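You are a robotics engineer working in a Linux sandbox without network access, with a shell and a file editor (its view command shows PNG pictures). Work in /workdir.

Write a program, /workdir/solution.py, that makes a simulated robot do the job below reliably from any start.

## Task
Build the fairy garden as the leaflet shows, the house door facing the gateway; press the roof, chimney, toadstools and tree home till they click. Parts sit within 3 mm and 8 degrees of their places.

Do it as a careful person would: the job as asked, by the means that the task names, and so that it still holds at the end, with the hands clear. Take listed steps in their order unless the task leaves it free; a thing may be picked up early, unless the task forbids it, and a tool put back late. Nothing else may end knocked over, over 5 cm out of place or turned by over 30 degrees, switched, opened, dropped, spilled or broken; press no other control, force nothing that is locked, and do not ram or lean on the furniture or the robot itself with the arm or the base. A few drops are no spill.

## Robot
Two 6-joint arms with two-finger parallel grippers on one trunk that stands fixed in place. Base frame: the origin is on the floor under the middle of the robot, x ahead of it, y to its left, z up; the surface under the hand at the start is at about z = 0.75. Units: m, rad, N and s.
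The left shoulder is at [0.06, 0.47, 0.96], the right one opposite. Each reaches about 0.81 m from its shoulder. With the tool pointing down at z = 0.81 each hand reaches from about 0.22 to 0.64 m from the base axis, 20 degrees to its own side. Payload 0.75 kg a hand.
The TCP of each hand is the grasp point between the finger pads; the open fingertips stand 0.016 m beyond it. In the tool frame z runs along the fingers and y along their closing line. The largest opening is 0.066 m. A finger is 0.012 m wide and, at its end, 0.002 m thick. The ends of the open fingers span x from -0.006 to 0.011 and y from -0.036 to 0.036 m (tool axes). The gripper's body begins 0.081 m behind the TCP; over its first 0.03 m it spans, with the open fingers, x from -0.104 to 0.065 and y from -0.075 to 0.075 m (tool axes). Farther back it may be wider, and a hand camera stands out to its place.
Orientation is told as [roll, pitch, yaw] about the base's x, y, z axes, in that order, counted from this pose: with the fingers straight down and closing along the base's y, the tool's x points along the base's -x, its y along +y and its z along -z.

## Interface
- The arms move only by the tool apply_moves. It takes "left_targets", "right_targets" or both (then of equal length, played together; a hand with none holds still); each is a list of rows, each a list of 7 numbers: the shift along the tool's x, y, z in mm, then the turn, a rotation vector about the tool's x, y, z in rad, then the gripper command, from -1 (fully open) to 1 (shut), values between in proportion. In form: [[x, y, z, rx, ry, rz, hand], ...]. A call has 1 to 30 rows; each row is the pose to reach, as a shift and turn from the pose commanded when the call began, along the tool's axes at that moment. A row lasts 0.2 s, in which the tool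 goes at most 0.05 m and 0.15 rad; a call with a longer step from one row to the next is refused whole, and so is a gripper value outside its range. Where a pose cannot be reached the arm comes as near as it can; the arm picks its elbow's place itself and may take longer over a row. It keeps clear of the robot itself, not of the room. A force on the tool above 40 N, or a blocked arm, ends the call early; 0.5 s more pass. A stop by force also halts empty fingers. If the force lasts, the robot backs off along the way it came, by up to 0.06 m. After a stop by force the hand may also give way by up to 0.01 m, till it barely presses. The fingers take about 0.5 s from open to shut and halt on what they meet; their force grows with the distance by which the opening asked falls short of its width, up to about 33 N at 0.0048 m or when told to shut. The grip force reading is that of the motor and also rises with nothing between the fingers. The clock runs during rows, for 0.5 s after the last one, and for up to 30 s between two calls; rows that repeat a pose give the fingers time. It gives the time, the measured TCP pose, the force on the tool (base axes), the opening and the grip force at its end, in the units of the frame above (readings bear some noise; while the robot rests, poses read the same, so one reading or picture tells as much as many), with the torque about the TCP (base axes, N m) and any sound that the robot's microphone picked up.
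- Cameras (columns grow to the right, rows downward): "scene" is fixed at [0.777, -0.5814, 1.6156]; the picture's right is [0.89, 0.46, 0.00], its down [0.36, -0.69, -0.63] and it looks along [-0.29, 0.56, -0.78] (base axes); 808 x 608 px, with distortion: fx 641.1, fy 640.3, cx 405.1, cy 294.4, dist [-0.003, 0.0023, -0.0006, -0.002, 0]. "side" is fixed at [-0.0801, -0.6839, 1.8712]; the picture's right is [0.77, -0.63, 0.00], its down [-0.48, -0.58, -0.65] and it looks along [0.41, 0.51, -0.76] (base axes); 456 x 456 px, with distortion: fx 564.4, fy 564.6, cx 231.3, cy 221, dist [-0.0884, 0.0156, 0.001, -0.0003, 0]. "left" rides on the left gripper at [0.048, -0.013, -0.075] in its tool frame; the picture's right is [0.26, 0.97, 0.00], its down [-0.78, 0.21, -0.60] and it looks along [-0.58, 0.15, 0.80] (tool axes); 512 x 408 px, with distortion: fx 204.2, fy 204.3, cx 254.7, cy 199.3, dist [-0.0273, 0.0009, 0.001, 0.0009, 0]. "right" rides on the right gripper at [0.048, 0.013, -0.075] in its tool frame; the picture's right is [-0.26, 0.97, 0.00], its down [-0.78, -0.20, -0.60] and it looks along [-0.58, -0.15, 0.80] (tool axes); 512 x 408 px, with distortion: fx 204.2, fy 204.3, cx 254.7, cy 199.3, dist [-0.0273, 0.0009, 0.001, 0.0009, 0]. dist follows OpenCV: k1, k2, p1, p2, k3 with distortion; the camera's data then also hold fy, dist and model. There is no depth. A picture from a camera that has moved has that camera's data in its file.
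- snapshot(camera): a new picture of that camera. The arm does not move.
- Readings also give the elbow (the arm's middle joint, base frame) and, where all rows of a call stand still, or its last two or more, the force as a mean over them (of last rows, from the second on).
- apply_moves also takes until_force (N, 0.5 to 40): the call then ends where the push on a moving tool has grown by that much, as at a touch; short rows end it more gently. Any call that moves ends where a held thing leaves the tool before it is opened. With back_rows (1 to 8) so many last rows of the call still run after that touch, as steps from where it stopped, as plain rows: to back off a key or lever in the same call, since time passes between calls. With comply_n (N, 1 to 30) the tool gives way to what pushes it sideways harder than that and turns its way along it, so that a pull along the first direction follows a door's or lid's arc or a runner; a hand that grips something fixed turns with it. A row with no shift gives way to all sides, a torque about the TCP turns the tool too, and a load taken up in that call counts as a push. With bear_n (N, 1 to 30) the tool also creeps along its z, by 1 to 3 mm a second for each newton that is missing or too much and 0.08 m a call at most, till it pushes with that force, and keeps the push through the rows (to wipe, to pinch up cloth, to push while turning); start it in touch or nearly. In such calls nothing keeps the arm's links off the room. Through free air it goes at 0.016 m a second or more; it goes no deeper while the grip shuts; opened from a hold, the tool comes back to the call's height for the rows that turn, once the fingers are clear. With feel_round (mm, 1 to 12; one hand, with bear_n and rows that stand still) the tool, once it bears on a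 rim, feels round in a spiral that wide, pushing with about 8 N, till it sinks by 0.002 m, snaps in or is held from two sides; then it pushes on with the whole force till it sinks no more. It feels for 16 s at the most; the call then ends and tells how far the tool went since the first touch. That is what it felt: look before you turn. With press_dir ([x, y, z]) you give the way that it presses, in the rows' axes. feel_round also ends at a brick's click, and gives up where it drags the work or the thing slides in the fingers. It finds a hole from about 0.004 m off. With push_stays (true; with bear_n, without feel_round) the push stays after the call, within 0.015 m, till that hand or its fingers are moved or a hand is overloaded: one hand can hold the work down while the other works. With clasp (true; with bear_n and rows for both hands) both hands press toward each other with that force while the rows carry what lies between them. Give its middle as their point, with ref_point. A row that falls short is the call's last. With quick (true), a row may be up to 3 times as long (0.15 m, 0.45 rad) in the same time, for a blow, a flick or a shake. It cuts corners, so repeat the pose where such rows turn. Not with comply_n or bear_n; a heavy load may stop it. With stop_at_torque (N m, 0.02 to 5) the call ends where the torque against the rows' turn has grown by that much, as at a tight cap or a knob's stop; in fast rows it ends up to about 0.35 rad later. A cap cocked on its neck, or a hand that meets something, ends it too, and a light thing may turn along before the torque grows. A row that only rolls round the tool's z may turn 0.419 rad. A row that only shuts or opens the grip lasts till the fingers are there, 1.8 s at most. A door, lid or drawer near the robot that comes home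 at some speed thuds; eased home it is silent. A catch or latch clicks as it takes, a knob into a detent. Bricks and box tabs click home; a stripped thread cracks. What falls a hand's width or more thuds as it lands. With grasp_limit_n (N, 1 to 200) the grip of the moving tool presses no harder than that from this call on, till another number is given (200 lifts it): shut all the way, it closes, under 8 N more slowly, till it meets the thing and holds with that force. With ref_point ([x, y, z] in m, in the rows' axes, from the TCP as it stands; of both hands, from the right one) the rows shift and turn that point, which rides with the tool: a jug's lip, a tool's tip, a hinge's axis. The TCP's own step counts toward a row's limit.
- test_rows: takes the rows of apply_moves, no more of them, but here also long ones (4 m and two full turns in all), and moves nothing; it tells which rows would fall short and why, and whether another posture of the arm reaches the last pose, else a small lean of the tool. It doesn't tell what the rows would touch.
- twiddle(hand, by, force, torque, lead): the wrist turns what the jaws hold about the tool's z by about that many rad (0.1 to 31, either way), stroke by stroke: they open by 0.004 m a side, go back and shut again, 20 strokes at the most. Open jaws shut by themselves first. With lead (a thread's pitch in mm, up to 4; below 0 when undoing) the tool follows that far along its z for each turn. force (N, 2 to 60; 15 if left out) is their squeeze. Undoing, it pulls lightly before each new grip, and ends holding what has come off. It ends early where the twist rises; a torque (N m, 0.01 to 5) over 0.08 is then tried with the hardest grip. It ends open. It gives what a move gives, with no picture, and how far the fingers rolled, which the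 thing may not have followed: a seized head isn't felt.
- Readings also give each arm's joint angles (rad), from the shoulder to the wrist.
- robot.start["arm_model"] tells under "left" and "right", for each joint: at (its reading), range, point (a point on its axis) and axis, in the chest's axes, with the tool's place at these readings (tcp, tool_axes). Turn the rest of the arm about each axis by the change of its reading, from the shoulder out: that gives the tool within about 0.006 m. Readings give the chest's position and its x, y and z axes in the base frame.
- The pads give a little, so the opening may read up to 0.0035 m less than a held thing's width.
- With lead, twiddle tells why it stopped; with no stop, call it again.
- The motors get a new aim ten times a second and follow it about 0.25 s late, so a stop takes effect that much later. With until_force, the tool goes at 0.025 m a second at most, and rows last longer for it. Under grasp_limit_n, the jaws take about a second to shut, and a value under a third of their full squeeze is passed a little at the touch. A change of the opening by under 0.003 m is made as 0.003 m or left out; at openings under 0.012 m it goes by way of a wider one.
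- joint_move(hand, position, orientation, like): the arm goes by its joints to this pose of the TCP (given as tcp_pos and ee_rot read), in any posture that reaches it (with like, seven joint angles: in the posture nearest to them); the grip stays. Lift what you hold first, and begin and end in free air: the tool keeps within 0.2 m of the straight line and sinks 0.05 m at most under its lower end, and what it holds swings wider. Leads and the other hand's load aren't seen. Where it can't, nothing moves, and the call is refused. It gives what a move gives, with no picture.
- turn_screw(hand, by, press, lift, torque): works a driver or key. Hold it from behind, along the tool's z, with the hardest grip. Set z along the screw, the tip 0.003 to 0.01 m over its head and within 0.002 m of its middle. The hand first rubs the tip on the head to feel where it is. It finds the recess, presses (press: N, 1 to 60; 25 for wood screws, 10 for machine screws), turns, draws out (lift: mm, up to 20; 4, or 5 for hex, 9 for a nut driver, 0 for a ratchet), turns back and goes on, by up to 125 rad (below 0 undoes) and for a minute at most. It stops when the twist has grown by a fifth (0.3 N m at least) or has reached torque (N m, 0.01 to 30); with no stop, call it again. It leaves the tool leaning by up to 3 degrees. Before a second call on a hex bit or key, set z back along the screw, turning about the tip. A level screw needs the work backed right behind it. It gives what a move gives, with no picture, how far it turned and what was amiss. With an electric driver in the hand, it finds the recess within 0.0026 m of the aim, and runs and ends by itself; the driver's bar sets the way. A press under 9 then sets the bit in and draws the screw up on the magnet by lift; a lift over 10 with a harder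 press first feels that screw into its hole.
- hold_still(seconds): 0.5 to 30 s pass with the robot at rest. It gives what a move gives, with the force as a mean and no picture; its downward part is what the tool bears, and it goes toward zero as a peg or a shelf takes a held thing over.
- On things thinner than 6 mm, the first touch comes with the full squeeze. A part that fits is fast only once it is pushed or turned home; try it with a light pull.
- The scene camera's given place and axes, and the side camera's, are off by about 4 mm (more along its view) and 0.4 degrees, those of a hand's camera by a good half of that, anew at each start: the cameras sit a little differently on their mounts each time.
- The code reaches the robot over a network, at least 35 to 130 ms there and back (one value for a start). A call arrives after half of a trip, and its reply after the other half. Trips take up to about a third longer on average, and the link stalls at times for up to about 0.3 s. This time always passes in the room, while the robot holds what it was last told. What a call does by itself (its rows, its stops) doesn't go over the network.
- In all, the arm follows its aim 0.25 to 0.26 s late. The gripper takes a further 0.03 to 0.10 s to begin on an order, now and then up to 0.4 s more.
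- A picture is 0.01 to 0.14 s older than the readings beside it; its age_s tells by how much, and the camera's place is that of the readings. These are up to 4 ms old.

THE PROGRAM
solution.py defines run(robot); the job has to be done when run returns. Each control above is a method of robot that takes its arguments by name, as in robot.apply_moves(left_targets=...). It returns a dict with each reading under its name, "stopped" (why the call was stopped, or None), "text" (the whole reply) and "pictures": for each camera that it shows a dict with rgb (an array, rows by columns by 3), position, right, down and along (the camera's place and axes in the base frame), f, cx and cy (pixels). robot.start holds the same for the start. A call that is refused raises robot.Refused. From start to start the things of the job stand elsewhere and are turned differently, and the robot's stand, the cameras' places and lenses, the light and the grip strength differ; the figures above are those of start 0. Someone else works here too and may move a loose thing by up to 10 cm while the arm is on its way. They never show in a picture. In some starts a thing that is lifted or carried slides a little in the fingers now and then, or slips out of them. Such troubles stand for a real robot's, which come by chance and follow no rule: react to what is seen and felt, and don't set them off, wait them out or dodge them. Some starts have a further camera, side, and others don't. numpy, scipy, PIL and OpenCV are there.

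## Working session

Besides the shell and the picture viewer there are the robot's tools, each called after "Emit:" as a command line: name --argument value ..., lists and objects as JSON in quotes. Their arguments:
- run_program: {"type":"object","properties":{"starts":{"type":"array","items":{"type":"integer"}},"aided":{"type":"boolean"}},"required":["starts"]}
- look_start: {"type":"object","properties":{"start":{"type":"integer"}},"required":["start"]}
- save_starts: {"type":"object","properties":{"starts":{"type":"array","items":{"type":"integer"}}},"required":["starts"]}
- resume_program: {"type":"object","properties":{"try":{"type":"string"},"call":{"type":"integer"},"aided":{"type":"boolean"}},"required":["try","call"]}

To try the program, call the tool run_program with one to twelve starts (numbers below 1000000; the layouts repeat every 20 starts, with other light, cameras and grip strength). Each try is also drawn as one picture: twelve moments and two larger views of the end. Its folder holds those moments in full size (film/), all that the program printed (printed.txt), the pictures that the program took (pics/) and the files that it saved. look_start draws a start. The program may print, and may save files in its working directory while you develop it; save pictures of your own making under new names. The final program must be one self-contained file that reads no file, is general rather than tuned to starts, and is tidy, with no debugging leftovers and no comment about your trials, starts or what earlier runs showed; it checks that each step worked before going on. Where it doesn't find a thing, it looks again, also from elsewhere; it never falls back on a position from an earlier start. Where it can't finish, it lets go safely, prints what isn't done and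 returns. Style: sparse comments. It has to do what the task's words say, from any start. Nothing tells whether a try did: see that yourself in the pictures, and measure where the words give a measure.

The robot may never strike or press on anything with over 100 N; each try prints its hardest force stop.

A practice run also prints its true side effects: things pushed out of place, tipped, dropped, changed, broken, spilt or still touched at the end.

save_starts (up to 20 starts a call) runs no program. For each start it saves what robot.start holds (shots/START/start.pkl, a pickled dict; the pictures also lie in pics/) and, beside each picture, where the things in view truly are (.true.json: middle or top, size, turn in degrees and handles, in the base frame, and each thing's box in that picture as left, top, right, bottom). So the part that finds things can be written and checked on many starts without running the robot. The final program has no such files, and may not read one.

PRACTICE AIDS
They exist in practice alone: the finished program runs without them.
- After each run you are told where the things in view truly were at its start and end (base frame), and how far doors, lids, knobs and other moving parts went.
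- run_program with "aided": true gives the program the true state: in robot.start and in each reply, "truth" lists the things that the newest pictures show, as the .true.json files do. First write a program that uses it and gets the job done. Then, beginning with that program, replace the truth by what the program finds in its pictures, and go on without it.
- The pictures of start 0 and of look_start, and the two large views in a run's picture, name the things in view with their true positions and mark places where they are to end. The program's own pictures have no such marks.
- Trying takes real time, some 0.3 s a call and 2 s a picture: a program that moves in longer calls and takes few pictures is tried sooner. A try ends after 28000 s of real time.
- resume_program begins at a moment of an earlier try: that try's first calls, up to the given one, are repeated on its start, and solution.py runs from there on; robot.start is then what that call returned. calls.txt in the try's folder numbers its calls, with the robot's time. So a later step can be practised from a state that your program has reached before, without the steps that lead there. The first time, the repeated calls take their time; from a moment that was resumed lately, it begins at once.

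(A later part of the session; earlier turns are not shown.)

View /workdir/v/a.png

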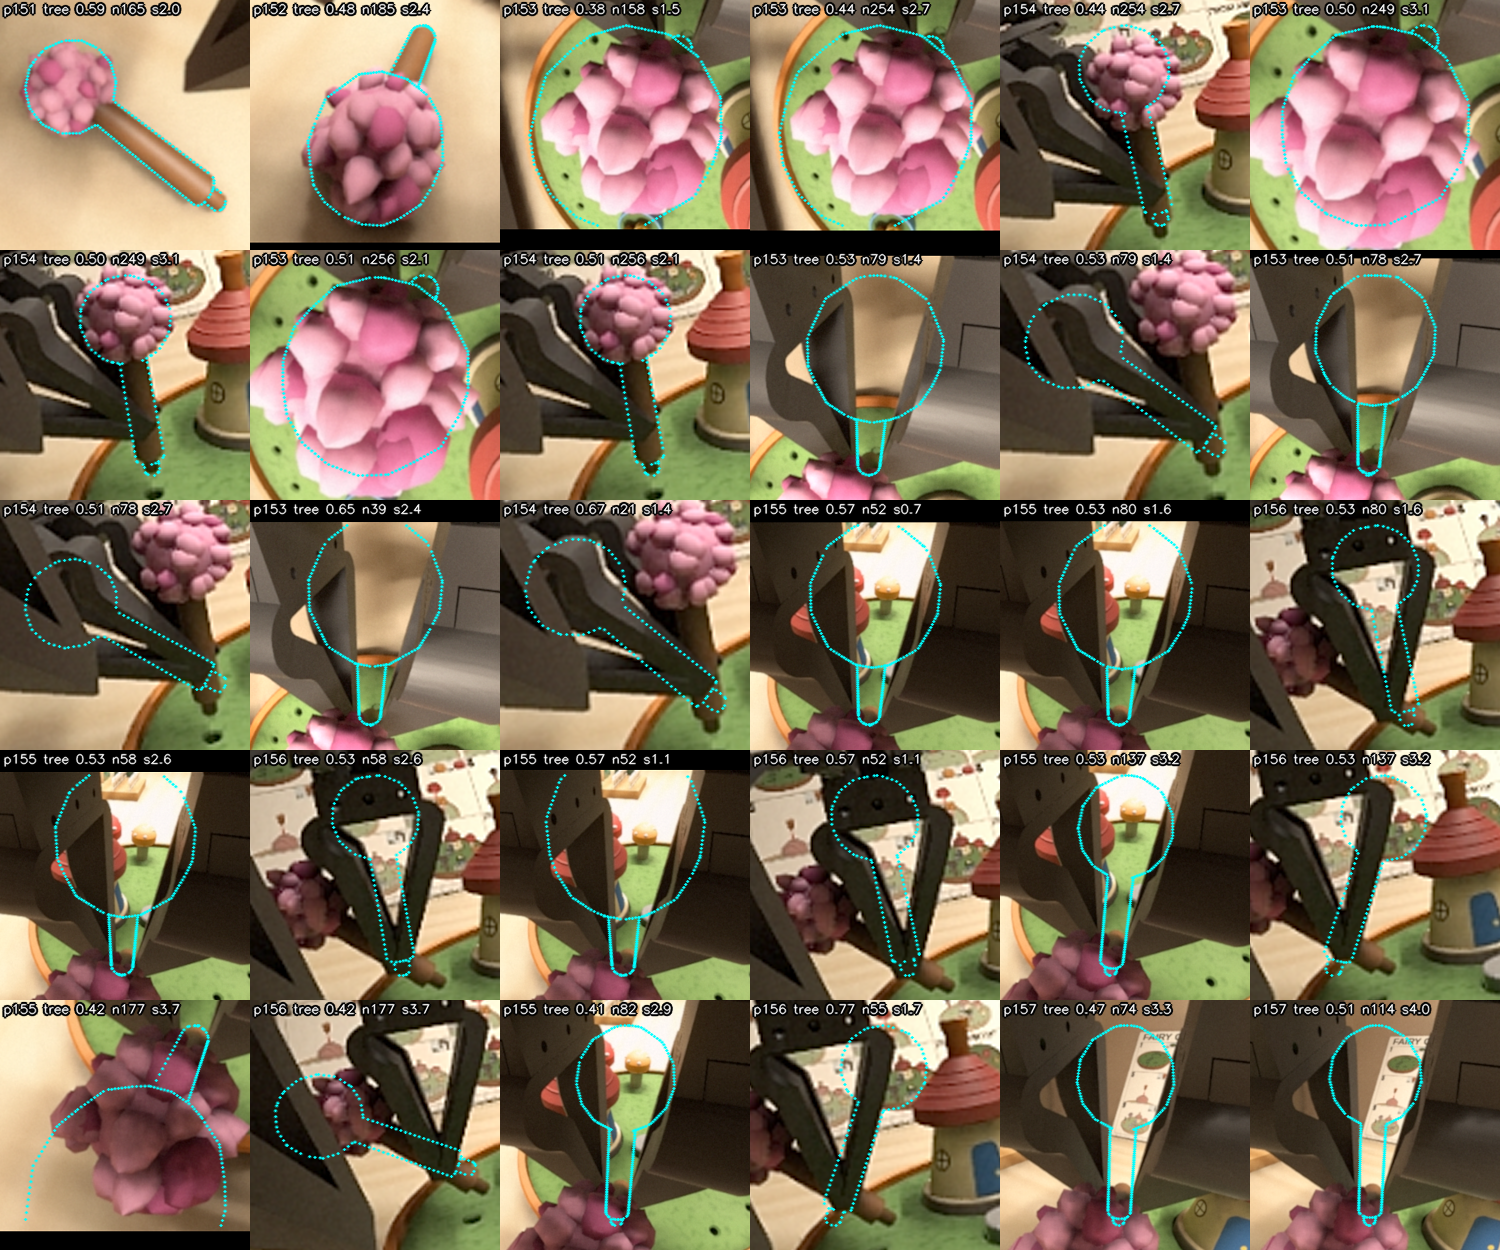

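```bash
cd /workdir && sed -n 44,104p src/g_find.py; sed -n 164,206p src/g_find.py; cat dev/t11.py | cut -c1-220; grep -c regain runs/03[4-8]*/dev.txt | awk -F: '{s+=$2} END {print s}'
```

```text
def tinted(view, clear):
    """Each pixel's colour relative to the bare table round it."""
    logs = np.log(cv2.GaussianBlur(view.image, (0, 0), 0.7) + 6) @ CHROMA.T
    coarse = logs[2::4, 2::4]
    table = np.median(coarse[clear], 0) if clear.any() else coarse.mean((0, 1))
    for sigma in (20, 12, 7):
        weight = (clear * np.exp(-0.5 * norm((coarse - table) / (0.04 * sigma, 0.07, 0.1)) ** 2))[..., None]
        sums = cv2.GaussianBlur(np.dstack([coarse * weight, weight]).astype(np.float32), (0, 0), sigma)
        table = (sums[..., :3] + 0.01 * table) / (sums[..., 3:] + 0.01)
    return logs - cv2.resize(table.astype(np.float32), logs.shape[1::-1])


def likeness(tints, colours):
    """How surely each tint is one of the colours, rather than the table in light or shade."""
    def near(colour, scatter):
        return np.exp(-0.5 * np.sum(((tints - np.float32(colour)) / np.float32(scatter)) ** 2, -1))

    own = sum(near(colour, np.array([0.4, 0.07, 0.09]) + 0.2 * norm(np.array(colour[1:]))) for colour in colours)
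    return own / (own + 0.15 + 12 * near((0, 0, 0), (0.1, 0.03, 0.04)) + 3 * near((-0.4, 0.03, -0.05), (0.3, 0.05, 0.07)))


def disc(radius):
    kernel = cv2.getStructuringElement(cv2.MORPH_ELLIPSE, (2 * round(radius / CELL) + 1,) * 2)
    return kernel / kernel.sum()


def peaks(score, count, apart):
    score, found = score.copy(), []
    while len(found) < count and score.max() > 0.06:
        found.append(np.unravel_index(score.argmax(), score.shape))
        score[norm(FLOOR - FLOOR[found[-1]]) < apart] = 0
    return found


def sharpness(view, points):
    """About how many pixels a millimetre of the table spans there."""
    sight = view.eye - points
    return sight[..., 2] / norm(sight) ** 2 * view.focal[0] * MM


def unglared(view, pixels):
    return np.interp(view.read(cv2.blur(view.image[..., 1], (15, 15)), pixels), (225, 252), (1, 0.45))


def scan(shape, poses, views, others, moves, paints=None):
    """Each pose's best shift by the edges, and by the paint that lies inside the outline but not outside; best first."""
    found = []
    for pose in poses:
        score = np.zeros(len(moves))
        for k, view in enumerate(views):
            pixels, normals, flow, _, outer = view.outline(shape, pose, others, 130)
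            pixels = pixels + np.moveaxis(flow[..., :3] @ moves.T, 2, 0)
            score += view.match(pixels, normals) / len(views)
            for depth in (-3.5, -1.5, 1.5, 3.5) if paints else ():
                seen = view.read(paints[k], pixels[:, outer] + depth * normals[outer])
                score -= np.sign(depth) * seen.sum(1) / max(outer.sum(), 15) / (4 * len(views))
        found.append((score.max(), shifted(pose, moves[score.argmax()])))
    return sorted(found, key=lambda option: -option[0])

        return [Shape([np.vstack([level(outline / MM, 0), level(outline / MM, 110)])]) for outline in outlines]

    def rate(self, kind, pose, view, others, reach):
        """The pose fitted to one view, and how well it explains it; what is hidden there counts for little."""
        shape, paints = kind.shape, [likeness(self.tints[view], kind.colours)]
        basis = spread((0.002, 0.002, 0.001), (0.02, 0.02, 0.1 if kind.period(pose) else 0), shape.middle @ pose[:3, :3].T)
        fit = track(shape, scan(shape, [pose], [view], others, shifts(reach, 0.002), paints)[0][1], basis, [view], others)
        score = scan(shape, [fit.pose], [view], others, shifts(0.001, 0.001), paints)[0][0]
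        shown = min(1, fit.count / max(1, len(shape.outline(place(inverse(pose), view.eye)[0], 2 / view.focal[0], shape.detail)[0])))
        return fit.pose, shown * (score + fit.score) + (1 - shown) * 0.5

    def blobs(self, kind, others, count):
        """Spots where the kind's colours stand out, and how much of them there is round about."""
        thick, reach = np.sort(np.ptp(kind.shape.corners, axis=0))[1] / 2, kind.shape.radius + 0.008
        evidence = self.evidence(kind.colours, others)
        inner, near, far = (cv2.filter2D(evidence, -1, disc(radius)) for radius in (thick, reach, reach + 0.012))
        share = (reach / (reach + 0.012)) ** 2
        around = (far - share * near) / (1 - share)
        score = (inner - 1.5 * around) * (FLOOR[..., 1] > -0.52)
        return [(self.floor[cell], around[cell]) for cell in peaks(score, count, max(0.025, 1.2 * thick))]

    def find(self, kind, others, count=5, askew=False, also=()):
        """For a few spots, the best pose there of a part of this kind, at rest or else askew, with its rating; best first."""
        shape, found = kind.shape, []
        step, moves = min(0.26, 0.006 / shape.radius), shifts(min(shape.radius * 0.7, 0.03), 0.002)
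        for spot, around in self.blobs(kind, others, count) + [(self.floor[norm(FLOOR - spot) == norm(FLOOR - spot).min()][0], 0)
                                                               for spot in also]:
            views, options = self.best(spot, shape.radius, others, 2 + askew), []
            paints = [likeness(self.tints[views[0]], kind.colours)]
            first, *scans = (scan(shape, yawed(spot, rest, step, kind.period(rest) or step), views[:1], others, moves, paints)
                             for rest in kind.rests + (kind.postures if askew else []))
            for _, pose in first[:3] + sorted((each[0] for each in scans), key=lambda option: -option[0])[:6]:
                if askew:
                    pose = seek(shape, pose, spread(4 * MM, 0.13, pose[:3, :3] @ shape.middle), views, others).pose
                rated = [self.rate(kind, pose, view, others, 0.008 * (view is not views[0] or askew)) for view in views]
                pose = pose if askew else rated[0][0]
                sunk = max((other.depth(place(inverse(at) @ pose, shape.corners)).max() for other, at in others), default=0)
                upset = abs(pose[2, 2] - kind.rests[0][2, 2]) > 0.5 and not askew
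                rating = np.average([rating for _, rating in rated], weights=(2, 1, 1)[:len(rated)])
                options.append((rating - np.clip(sunk / MM - 5, 0, 10) / 10 - 0.2 * upset - max(around - 0.05, 0), pose))
            found.append(max(options, key=lambda option: option[0]))
        return sorted(found, key=lambda option: -option[0])

# replay a run from a checkpoint, printing where each Mishap is raised
from rp import *
import traceback
run,n,stop=sys.argv[1],int(sys.argv[2]),int(sys.argv[3])
B=rp(run,n,stop)
old=Mishap.__init__
def init(s,*a):
    print('RAISE',a,[f'{f.name}:{f.lineno}' for f in traceback.extract_stack()[-7:-1]]); Exception.__init__(s,*a)
Mishap.__init__=init
try:
    if n==0: B.begin(); B.build()
    else:
        B.moored=B.moored; name=[l for l in open(f'/workdir/runs/{run}/dev.txt') if l.startswith(f'{n:4d} ') and '=====' in l][-1].split('===== ')[1].split(' clock')[0]
        k=[s[0] for s in STEPS].index(name) if name!='review' else None
        if k is None: B.persist(3,B.review)
        else:
            for name,_,base,seat,depth,_ in STEPS[k:]:
                if name in B.undone() and base not in B.undone(): B.persist(4,B.install,B.named[name],B.named[base],seat,depth*MM)
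except StopIteration as e: print(e)
145
```

```bash
cd /workdir; wc -l src/*.py; ls dev; ls runs | tail -30; df -h /workdir | tail -1
```

```text
   139 src/a_base.py
   107 src/b_shape.py
   201 src/c_view.py
   240 src/d_kit.py
   225 src/e_arm.py
   220 src/f_room.py
   237 src/g_find.py
   158 src/h_job.py
   371 src/i_scout.py
   557 src/j_build.py
  2455 total
V.pkl
__pycache__
acc.py
an.py
assemble.py
at.py
avg.npy
cal0.py
cal1.py
cal2.pkl
cal2.py
cal3.py
cam.py
cover.py
det.py
detshow.py
dims.pkl
drops.py
dyn0.py
dyn1.py
e036.txt
ed.py
endpics.py
ends.py
ex.py
ex2.py
exp1.py
exp2.py
exp3.py
fr.py
full.py
fv.py
house.pkl
hull.npy
hull.py
job.py
kin.py
lf.py
mode.txt
mv.py
ok.py
parts0.py
parts1.py
rec.py
refine.py
replay.py
rp.py
sau0.py
sau1.py
saucer.pkl
scenario_stub_035.py
sm.py
spot.py
src.py
stiff.py
sv.py
t.py
t1.py
t10.py
t11.py
t12.py
t2.py
t3.py
t4.py
t5.py
t6.py
t7.py
t8.py
t9.py
x_close.py
036_start139
036_start140
036_start141
036_start142
036_start143
036_start144
037_start145
037_start146
037_start147
037_start148
037_start149
037_start150
037_start151
037_start152
037_start153
037_start154
037_start155
037_start156
038_start157
038_start158
038_start159
038_start160
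038_start161
038_start162
038_start163
038_start164
038_start165
038_start166
038_start167
038_start168
/dev/vda        252G   78G  3.8G  96% /
```

```bash
cd /workdir; cat src/i_scout.py
```

```text
# ---------------------------------------------------------------- knowing where things are

# the left hand's round over the table, which the right hand mirrors: x, y, z, azimuth, tilt
ROUND = np.array([(0.38, 0.36, 0.92, -1.2, -0.4), (0.38, 0.12, 0.92, -0.8, -0.4), (0.38, 0.2, 0.98, 0, -0.4),
                  (0.5, 0.2, 0.92, 0.8, -0.4), (0.5, 0.36, 0.92, 0.4, -0.4), (0.56, 0.44, 0.92, 0.4, -0.2),
                  (0.62, 0.2, 0.92, 0, 0.4), (0.62, 0.2, 0.92, -0.8, 0.4)])
PLAINEST_FIRST = ["roof", "red cap", "square stone", "three-sided stone", "flower pot", "tree", "house", "round stone",
                  "block", "orange cap", "chimney", "tall stalk", "short stalk", *RACKED]
COMBED = box((0.3, 0.5, 0.68), np.arange(-0.4, 0.6, 0.19), [TABLE])
PLAIN, SURE, LIKELY = 1.15, 0.85, 0.6
ARM_DOUBT = 1.8 * MM, 0.005


def grounded(shape, pose):
    return shifted(pose, (TABLE - place(pose, shape.corners)[:, 2].min()) * Z)


def door_votes(view, pose, others):
    """For each turn of the house by 2 degrees, how well the blue door and the windows' dark frames show on its wall."""
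    degrees, heights = np.meshgrid(np.arange(0, 360, 2), np.arange(18, 47))
    aside = 180 - np.abs(180 - degrees)
    across, up = (aside - 62) / 2.4, heights - 34.7
    frames = (np.hypot(across, up) < 5.9) & ((np.hypot(across, up) > 4.6) | (np.minimum(np.abs(across), np.abs(up)) < 0.5))
    points, normals = house_wall(degrees.ravel(), heights.ravel())
    points, normals = place(pose, points * MM), normals @ pose[:3, :3].T
    pixels, facing = view.project(points), np.sum(unit(view.eye - points) * normals, 1)
    shown = np.interp(facing, (0.15, 0.45), (0, 1)) * view.inside(pixels) * ~screened(view.eye, points, view.screens + others)
    wall, shown = np.log(view.sample(pixels.reshape(*degrees.shape, 2)).clip(0) + 5), shown.reshape(degrees.shape)
    blue = wall[..., 2] - wall[..., 0]
    blue = np.clip((blue - np.percentile(blue[shown >= shown.max() / 2], 30)) / 0.4 - 0.5, 0, 1)
    lines = np.clip(cv2.morphologyEx(wall[..., 0], cv2.MORPH_BLACKHAT, np.ones((5, 5))) / 0.4, 0, 1)
    lines, frames = (cv2.GaussianBlur(np.float32(each), (0, 0), 1) for each in (lines, frames))
    pairs = ((aside < 19) & (heights < 42), 2 * blue - 1), (6 * frames, lines - 0.35 * frames.max())
    return sum(np.array([np.sum(np.roll(pattern, k, 1) * shown * seen) for k in range(180)]) for pattern, seen in pairs)


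class Scout(Hands):
    def __init__(self, robot):
        super().__init__(robot)
        shapes = {"saucer": SAUCER, "rack": RACK, "leaflet": LEAFLET}
        self.named = {name: Thing(name, shape) for name, shape in shapes.items()}
        self.named["block"] = Thing("block", BLOCK.shape, BLOCK)
        self.named.update({name: Thing(name, kind.shape, kind, clicks) for name, kind, *_, clicks in STEPS})
        self.things = list(self.named.values())
        self.saucer, self.rack = self.named["saucer"], self.named["rack"]
        for name, spot in RACKED.items():
            self.named[name].base, self.named[name].seat = self.rack, spot
        self.sightings, self.marks, self.overview = [], [], []
        self.lost = self.astray = True

    def learn(self, view, fit, moved=False):
        """Calibrates the arms by one more sighting of the saucer."""
        if fit is None or fit.score < 0.6 or fit.count < 50:
            return False
        if moved:
            self.marks.append(frame(about(Z, heading(fit.pose[:3, 0])), np.r_[fit.pose[:2, 3], TABLE]))
        self.sightings.append((view.arm.hand, view.readings, len(self.marks) - 1, inverse(fit.pose) @ view.pose,
                               sighting_weight(view, fit)))
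        self.marks = calibrate(self.arms, self.sightings, self.marks)
        self.saucer.settle(self.marks[-1])
        return True

    def garden(self):
        """The saucer with the parts that sit in it."""
        return Group([(SAUCER, np.eye(4))] + [(thing.shape, inverse(self.saucer.pose) @ thing.pose)
                                              for thing in self.known(self.saucer) if thing.root is self.saucer])

    def fit_saucer(self, view, shift, turning):
        pose, others = self.saucer.pose, self.others(*(thing for thing in self.things if thing.root is self.saucer))
        fit = seek(self.garden(), pose, camera_spread(view, pose, shift, turning), [view], others)
        fitted(self.saucer, [view], pose, fit)  # dev
        return fit

    def sweep(self, arm):
        side, views = 1 if arm.hand == "left" else -1, []
        arm.open(OPEN)
        arm.bias = np.zeros(6)
        for x, y, z, azimuth, tilt in ROUND * (1, side, 1, side, 1):
            arm.swing(pointing([x, y, z], azimuth, tilt))
            views.append(self.look(arm))
        arm.swing(forward(arm.hand, PARKED[arm.hand]))
        return views

    def survey(self):
        """Both hands look over the whole table; calibrates them and finds everything that lies loose."""
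        views, moved = [], True
        for arm in self.arms.values():
            self.park(arm)
        for arm in self.arms.values():
            own = self.sweep(arm)
            fit, first = find_saucer(own, self.garden())
            if self.learn(first, fit, moved):
                moved = False
                for view in sorted(own, key=lambda view: norm(view.eye - self.saucer.middle)):
                    self.renew(view)
                    if view is not first:
                        self.learn(view, self.fit_saucer(view, 0.004, 0.025))
            views += own
        if moved:
            raise Mishap("the saucer isn't to be seen")
        for view in views:
            self.renew(view)
        loose = [self.named[name] for name in PLAINEST_FIRST if self.named[name].base is None]
        for thing in loose:
            thing.lose()
        self.find_fixtures(views)
        self.overview, self.lost, self.astray = views, False, False
        self.find_loose(loose)
        missing = [thing for thing in loose if thing.seat is None and thing.kind is not BLOCK]
        if missing:
            self.overview += self.comb(sorted(COMBED, key=lambda spot: spot[1]))
            self.find_loose(missing)

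    def comb(self, spots):
        """A look down on each of the spots, from the left and the right in turn."""
        views = []
        for k, spot in enumerate(spots):
            arm = self.nearest(spot)
            self.park(self.other(arm))
            dislike = sloping(1.15, heading(spot - SHOULDER[arm.hand]) + 0.7 * (-1) ** k)
            if self.vantage(arm, spot + lathe((0.05, 0.03), sides=6), 0.22, dislike):
                views.append(self.look(arm))
        return views

    def find_loose(self, loose):
        """Finds these parts where they lie on the table, and takes a closer look where there is doubt."""
        survey, doubtful = Survey(self.overview, self.others()), []
        for thing in loose:
            leads = [(rating, pose) for rating, pose in survey.find(thing.kind, self.others()) if rating > LIKELY]
            for rating, pose in leads[:1]:
                log("found", thing.name, rating, pose[:3, 3] / MM, np.degrees(np.arccos(pose[2, 2])), *(r for r, _ in leads[1:2]))  # dev
                thing.askew = False
                if thing.kind is not BLOCK or rating > SURE:
                    thing.settle(grounded(thing.shape, pose))
                if thing.kind is not BLOCK and (rating < SURE or rating < PLAIN and len(leads) > 1 and rating < leads[1][0] + 0.25):
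                    doubtful.append((thing, leads))
        block, roof = self.named["block"], self.named["roof"]
        if block.seat is None and roof.seat is not None and roof.base is None:
            block.settle(frame(pos=np.r_[roof.middle[:2], TABLE]))
        for thing, leads in doubtful:
            self.follow_up(thing, leads)

    def follow_up(self, part, leads):
        for rating, pose in leads[:3]:
            part.settle(pose)
            if rating > LIKELY and self.study(part):
                return
        part.settle(None)

    def rummage(self, part, views, count, also=()):
        """Leads to a part that may lean on something, or lie on the lawn or the rack."""
        others = self.others(part, self.saucer, self.rack)
        survey = Survey(views, others, supports=[(thing.shape, thing.pose) for thing in (self.saucer, self.rack)])
        leads = survey.find(part.kind, others, count, True, also)
        log("rummage", part.name, *(x for r, p in leads[:3] for x in (r, place(p, part.shape.middle)[0] / MM, np.degrees(np.arccos(p[2, 2])))))  # dev
        return leads

    def search(self, part):
        """Looks for a part that has gone astray: round the spot where it was last, then everywhere."""
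        if part.last is not None:
            views = self.comb(part.last * (1, 1, 0) + level(polygon(0.04, 4), TABLE))
            self.follow_up(part, self.rummage(part, views, 4, [part.last]) if views else [])
        if part.seat is None:
            self.survey()
        if part.seat is None:
            self.follow_up(part, self.rummage(part, self.overview, 6))
        if part.seat is None:
            raise Mishap(f"the {part.name} isn't to be seen")

    def find_fixtures(self, views):
        """Finds the rack, the leaflet and whatever large things stand about."""
        others = [(thing.shape, thing.pose) for thing in self.known() if thing.root is self.saucer]
        survey = Survey(views, others, 0.015)
        laden = rack_shape(*(place(thing.seat, piece) for thing in self.things if thing.base is self.rack for piece in thing.shape.pieces))
        for thing, fit in ((self.rack, find_rack(survey, laden, others)), (self.named["leaflet"], find_leaflet(survey, others))):
            log(thing.name, fit and fit.score)  # dev
            if fit and fit.score > (0.3 if thing.seat is None else 0.5):
                thing.settle(grounded(thing.shape, fit.pose))
            elif thing.seat is None:
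                raise Mishap(f"the {thing.name} isn't to be seen")
        self.things = list(self.named.values())
        for shape in survey.clutter(self.others()):
            self.things.append(Thing("clutter", shape))
            self.things[-1].settle(frame(pos=TABLE * Z))

    def circle_saucer(self):
        """Both hands look at the saucer from several sides, which finds it anew and calibrates them there."""
        moved = True
        for arm in (arm for arm in self.arms.values() if not self.held(arm)):
            self.park(self.other(arm))
            arm.bias = np.zeros(6)
            for aside, elevation, distance in ((0, 1.2, 0.28), (1.1, 0.9, 0.2), (0.5, 0.6, 0.2), (-0.5, 0.7, 0.18), (-1.1, 1.0, 0.22)):
                dislike = sloping(elevation, heading(self.saucer.middle - SHOULDER[arm.hand]) + aside)
                if self.vantage(arm, place(self.saucer.pose, lathe((80, LAWN), sides=6) * MM), distance, dislike, [self.saucer]):
                    view = self.look(arm)
                    fit = find_saucer([view], self.garden())[0] if moved else self.fit_saucer(view, 0.004, 0.02)
                    moved = not self.learn(view, fit, moved) and moved
        self.lost = self.astray = moved
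        if moved:
            raise Mishap("the saucer isn't where it was")

    def locate(self, *arms):
        """A picture by each arm, whose place is corrected by the saucer in it; the saucer may have crept, too."""
        for arm in arms:
            arm.bias = np.zeros(6)
        views, found = [self.look(arm) for arm in arms], {}
        for view in views:
            fit = self.fit_saucer(view, 0.002, 0.008)
            if fit.score < 0.6:
                fit = max(fit, self.fit_saucer(view, 0.005, 0.02), key=lambda fit: fit.score - 0.02 * fit.surprise)
            if fit.score > 0.45 and fit.count > 20:
                found[view] = fit.pose
        if not found:
            self.astray = True
            raise Mishap("the saucer isn't where it was")
        crept = np.mean([gap(self.saucer.pose, pose) for pose in found.values()], 0)
        self.saucer.settle(twisted(self.saucer.pose, crept * (0.2, 0.2, 0, 0, 0, 0.2)))
        for view, pose in found.items():
            view.arm.correct(self.saucer.pose @ inverse(pose))
            self.renew(view)
        return views

    def triangulate(self, views, doubts):
        """Fits the garden, the doubted things and the arms to the views at once; gives each thing's pose and score."""
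        garden = [thing for thing in self.known() if thing.root is self.saucer]
        doubts = {**{thing: thing.doubt(0.5, 0.7) * (thing is not self.saucer) for thing in garden}, **doubts}
        owners, terms, scores = [view.arm for view in views] + list(doubts), [], dict.fromkeys(doubts, 0)
        for view, (thing, doubt) in product(views, doubts.items()):
            pose, others, blocks = thing.pose, self.others(thing), {thing: doubt}
            if len(view.outline(thing.shape, pose, others, thing.shape.detail)[0]) < 15:
                continue
            for arm, sign in ((view.arm, -1), (thing.base, 1)):
                if isinstance(arm, Arm):
                    blocks[arm] = blocks.get(arm, 0) + sign * spread(*ARM_DOUBT, (arm.pose - pose)[:3, 3])
            basis = np.hstack([blocks.get(owner, np.zeros((6, 6))) for owner in owners])
            fit = seek(thing.shape, pose, basis, [view], others)
            fitted(thing, [view], pose, fit)  # dev
            scores[thing] = max(scores[thing], fit.score * min(1, fit.count / 30))
            if fit.score > 0.5:
                terms.append((basis, gap(pose, fit.pose), firmness(thing.shape, fit, view.eye)))
        x = fuse(*map(np.array, zip(*terms))) if terms else np.zeros(6 * len(owners))
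        x = dict(zip(owners, x.reshape(-1, 6)))
        for view in views:
            view.arm.correct(twisted(view.arm.pose, spread(*ARM_DOUBT) @ x[view.arm]) @ inverse(view.arm.pose))
            self.renew(view)
        return {thing: (twisted(thing.pose, doubt @ x[thing]), scores[thing]) for thing, doubt in doubts.items()}

    def regain(self, part, views):
        """Searches for a held part that may have turned or slid between the fingers."""
        arm, others, before = part.base, self.others(part), part.gripped
        pad, axes = arm.pose @ frame(pos=(PAD, 0, TIP - 4 * MM)), arm.pose[:3, :3]
        poses = pad @ frame(about(Y, np.radians(np.arange(-60, 61, 4)))) @ inverse(pad) @ part.pose
        paints = [likeness(tinted(view, bare(view, self.others())), part.kind.colours) for view in views]
        found = scan(part.shape, poses, views, others, shifts(0.01, 0.00125)[:, (0, 2, 1)] @ axes.T, paints)
        fits = [self.refit(part, views, (1, 0.7, 1), (1, 2, 1), axes, pose) for pose in [part.pose] + [pose for _, pose in found[:4]]]
        ratings = [fit.score + scan(part.shape, [fit.pose], views, others, shifts(MM, MM), paints)[0][0] for fit in fits]
        log("  regain", *ratings, gap(part.pose, fits[np.argmax(ratings)].pose) @ np.kron(np.eye(2), axes) / MM)  # dev
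        if max(ratings) > ratings[0] + 0.05:
            part.settle(fits[np.argmax(ratings)].pose, arm)
            part.gripped = part.seat
        return part.gripped is not before

    def freedom(self, thing):
        """By how many degrees a loose thing's tilt and heading may be off."""
        if thing.kind in (ROOF, TREE) or thing.askew:
            return 5, 5, 5 * (thing.kind is not ROOF)
        return 0.5, 0.5, 5 if thing.kind is None or thing.kind.period(thing.pose) else 0

    def study(self, part):
        """Looks closely at a loose part, from more sides if need be, and brings it and its neighbours up to date."""
        arm, views, best = self.nearest(part.middle), [], (0, None, None)
        bearing, before = heading(part.middle - SHOULDER[arm.hand]), part.pose
        self.park(self.other(arm))
        for distance, elevation, azimuth in ((0.14, 1.2, None), (0.21, 1.3, None), (0.15, 0.85, bearing + 1), (0.15, 0.85, bearing - 1)):
            if best[0] > PLAIN or not self.vantage(arm, part.corners[::3], distance, sloping(elevation, azimuth), [part]):
                continue
            view, others = self.look(arm), self.others(part)
            views.append(view)
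            self.refresh_around(part, view)
            found = [(rating, norm(place(pose, part.shape.middle)[0] - part.middle) > 0.025, pose)
                     for rating, pose in Survey([view], others).find(part.kind, others, 3)]
            log("study", part.name, *(f"{r:.2f}/{norm(place(p, part.shape.middle)[0] - part.middle) / MM:.0f}" for r, _, p in found[:5]))  # dev
            rating, moved, pose = max(found, key=lambda option: option[0] - 0.25 * option[1], default=(0, False, None))
            if rating - 0.25 * moved > max(SURE, best[0]):
                part.settle(pose)
                best = (SURE if moved else rating), pose, view
        leads = self.rummage(part, views, 2, [part.middle]) if views and best[0] < PLAIN else []
        part.askew = bool(leads) and leads[0][0] > max(SURE, best[0] + 0.12)
        if not part.askew and best[0] < SURE:
            part.lose()
            return False
        part.settle(leads[0][1] if part.askew else best[1])
        self.examine(arm, part, views[-1] if part.askew else best[2], before)
        return True

    def refresh_around(self, part, view):
        for thing in self.known(part):
            near = norm((thing.middle - part.middle)[:2]) < thing.shape.radius + 0.08
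            if near and thing.base is None and not thing.askew and (thing.kind or thing is self.rack):
                fit = self.refit(thing, [view], (5, 5, 1.5), (0.5, 0.5, self.freedom(thing)[2] if thing.kind else 1))
                if fit.score > 0.55 and fit.count > 30:
                    thing.settle(grounded(thing.shape, fit.pose))

    def examine(self, arm, part, view, before):
        """Fits a part closely, and finds out what doesn't show at a glance: a stalk's ends, the door, what the roof stands on."""
        if not part.askew:
            part.settle(self.refit(part, [view], (2, 2, 2), self.freedom(part)).pose)
            sight, lift = part.middle - view.eye, part.corners[:, 2].min() - TABLE
            part.settle(shifted(part.pose, -lift * sight / sight[2]))
        if part.kind in STALKS:
            along = part.pose[:3, 2] @ before[:3, 2]
            part.ends *= np.sign(along) * (abs(along) > 0.9)
            self.tell_ends(part, [view])
            for aside in (1.57, -1.57, 0.8):
                dislike = sloping(0.9, heading(part.pose[:3, 2]) + aside)
                if part.ends < 0.1 and self.vantage(arm, part.corners[::3], 0.115, dislike, [part]):
                    self.tell_ends(part, [self.look(arm)])
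        elif part.kind is HOUSE:
            self.find_door(arm, part, view)
        elif part.kind is ROOF:
            self.find_pedestal(arm, part)

    def tell_ends(self, stalk, views):
        """Adds to the evidence on which end is the foot; true if that has changed."""
        for view in views:
            fit = self.refit(stalk, [view], (2, 2, 2), (2, 2, 3))
            fits = [self.refit(stalk, [view], (0.5, 0.5, 0.5), (1, 1, 1), pose=pose) for pose in (fit.pose, stalk.reversed(fit.pose))]
            stalk.ends += (fits[0].score - fits[1].score) * (fit.count > 40)
            log("  ends", stalk.ends, *(fit.score for fit in fits))  # dev
        swapped, stalk.ends = stalk.ends < 0, abs(stalk.ends)
        if swapped:
            stalk.settle(stalk.reversed(stalk.pose), stalk.base)
        return swapped

    def find_pedestal(self, arm, roof):
        """If the roof may stand on its block, looks under it for the way that the block is turned."""
        block = self.named["block"]
        if block.seat is None or norm((block.middle - roof.middle)[:2]) < 0.02:
            foot = roof.pose[:3, 3] * (1, 1, 0) + TABLE * Z
            if self.vantage(arm, foot + lathe((0.02, 0.008), sides=6), 0.14, sloping(0.4), [roof, block]):
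                view = self.look(arm)
                seen = self.refit(roof, [view], (3, 3, 7), (1, 1, 0)).pose
                others = self.others(roof, block) + [(roof.shape, seen)]
                paints = [likeness(tinted(view, bare(view, others)), BLOCK.colours)]
                poses = yawed(seen[:3, 3], frame(pos=-9 * MM * Z), 0.06, np.pi / 2)
                score, pose = scan(PEDESTAL, poses, [view], others, shifts(0.002, 0.001), paints)[0]
                log("pedestal", score, np.degrees(heading(pose[:3, 0])), seen[:3, 3] / MM, foot / MM)  # dev
                if score > 0.25:
                    block.shape = PEDESTAL
                    block.settle(frame(pose[:3, :3], foot))
                    roof.settle(frame(pos=foot + 9 * MM * Z))

    def door_turn(self, house, pose, views):
        """By how much the house is turned from this pose, or None if its wall doesn't tell."""
        spots = [self.refit(house, [view], (4, 4, 3), (1, 1, 0), pose=pose).pose for view in views]
        votes = sum(door_votes(view, spot, self.others(house)) for view, spot in zip(views, spots))
        best = votes.argmax()
        log("  door", 2 * best, votes[best], np.roll(votes, -best)[8:-7].max())  # dev
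        return wrap(np.radians(2 * best)) if votes[best] > np.roll(votes, -best)[8:-7].max() + 25 else None

    def find_door(self, arm, house, view):
        views, first = [view], heading(house.middle - view.eye)
        for aside in (0, 1.5, -1.5, 3):
            if self.vantage(arm, house.corners[::3], 0.15, sloping(0.75, first + aside), [house]):
                views.append(self.look(arm))
                angle = self.door_turn(house, house.pose, views)
                if angle is not None:
                    turned = house.pose @ frame(about(Z, angle))
                    return house.settle(self.refit(house, views[-1:], (2, 2, 1), (0.3, 0.3, 2), pose=turned).pose)
```

```bash
cd /workdir; df -h /workdir /tmp; du -sh runs shots 2>/dev/null; for p in $(ls runs | cut -d_ -f1 | sort -u); do echo -n "$p:$(du -shc runs/${p}_* | tail -1 | cut -f1) "; done
```

```text
Filesystem      Size  Used Avail Use% Mounted on
/dev/vda        252G   78G  3.8G  96% /
/dev/vda        252G   78G  3.8G  96% /
76G	runs
95M	shots
002:1.5M 003:5.8M 004:92M 005:28M 006:39M 007:135M 008:26M 009:8.5M 010:9.1M 011:24M 012:32M 013:150M 014:161M 015:160M 016:65M 017:40M 018:111M 019:6.9M 020:7.0M 021:7.9M 022:6.7M 023:9.9M 024:25M 025:49M 026:5.6M 027:121M 028:11G 029:3.7M 030:3.3M 031:7.7G 032:9.0G 033:829M 034:14G 035:3.8G 036:750M 037:15G 038:15G 
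```

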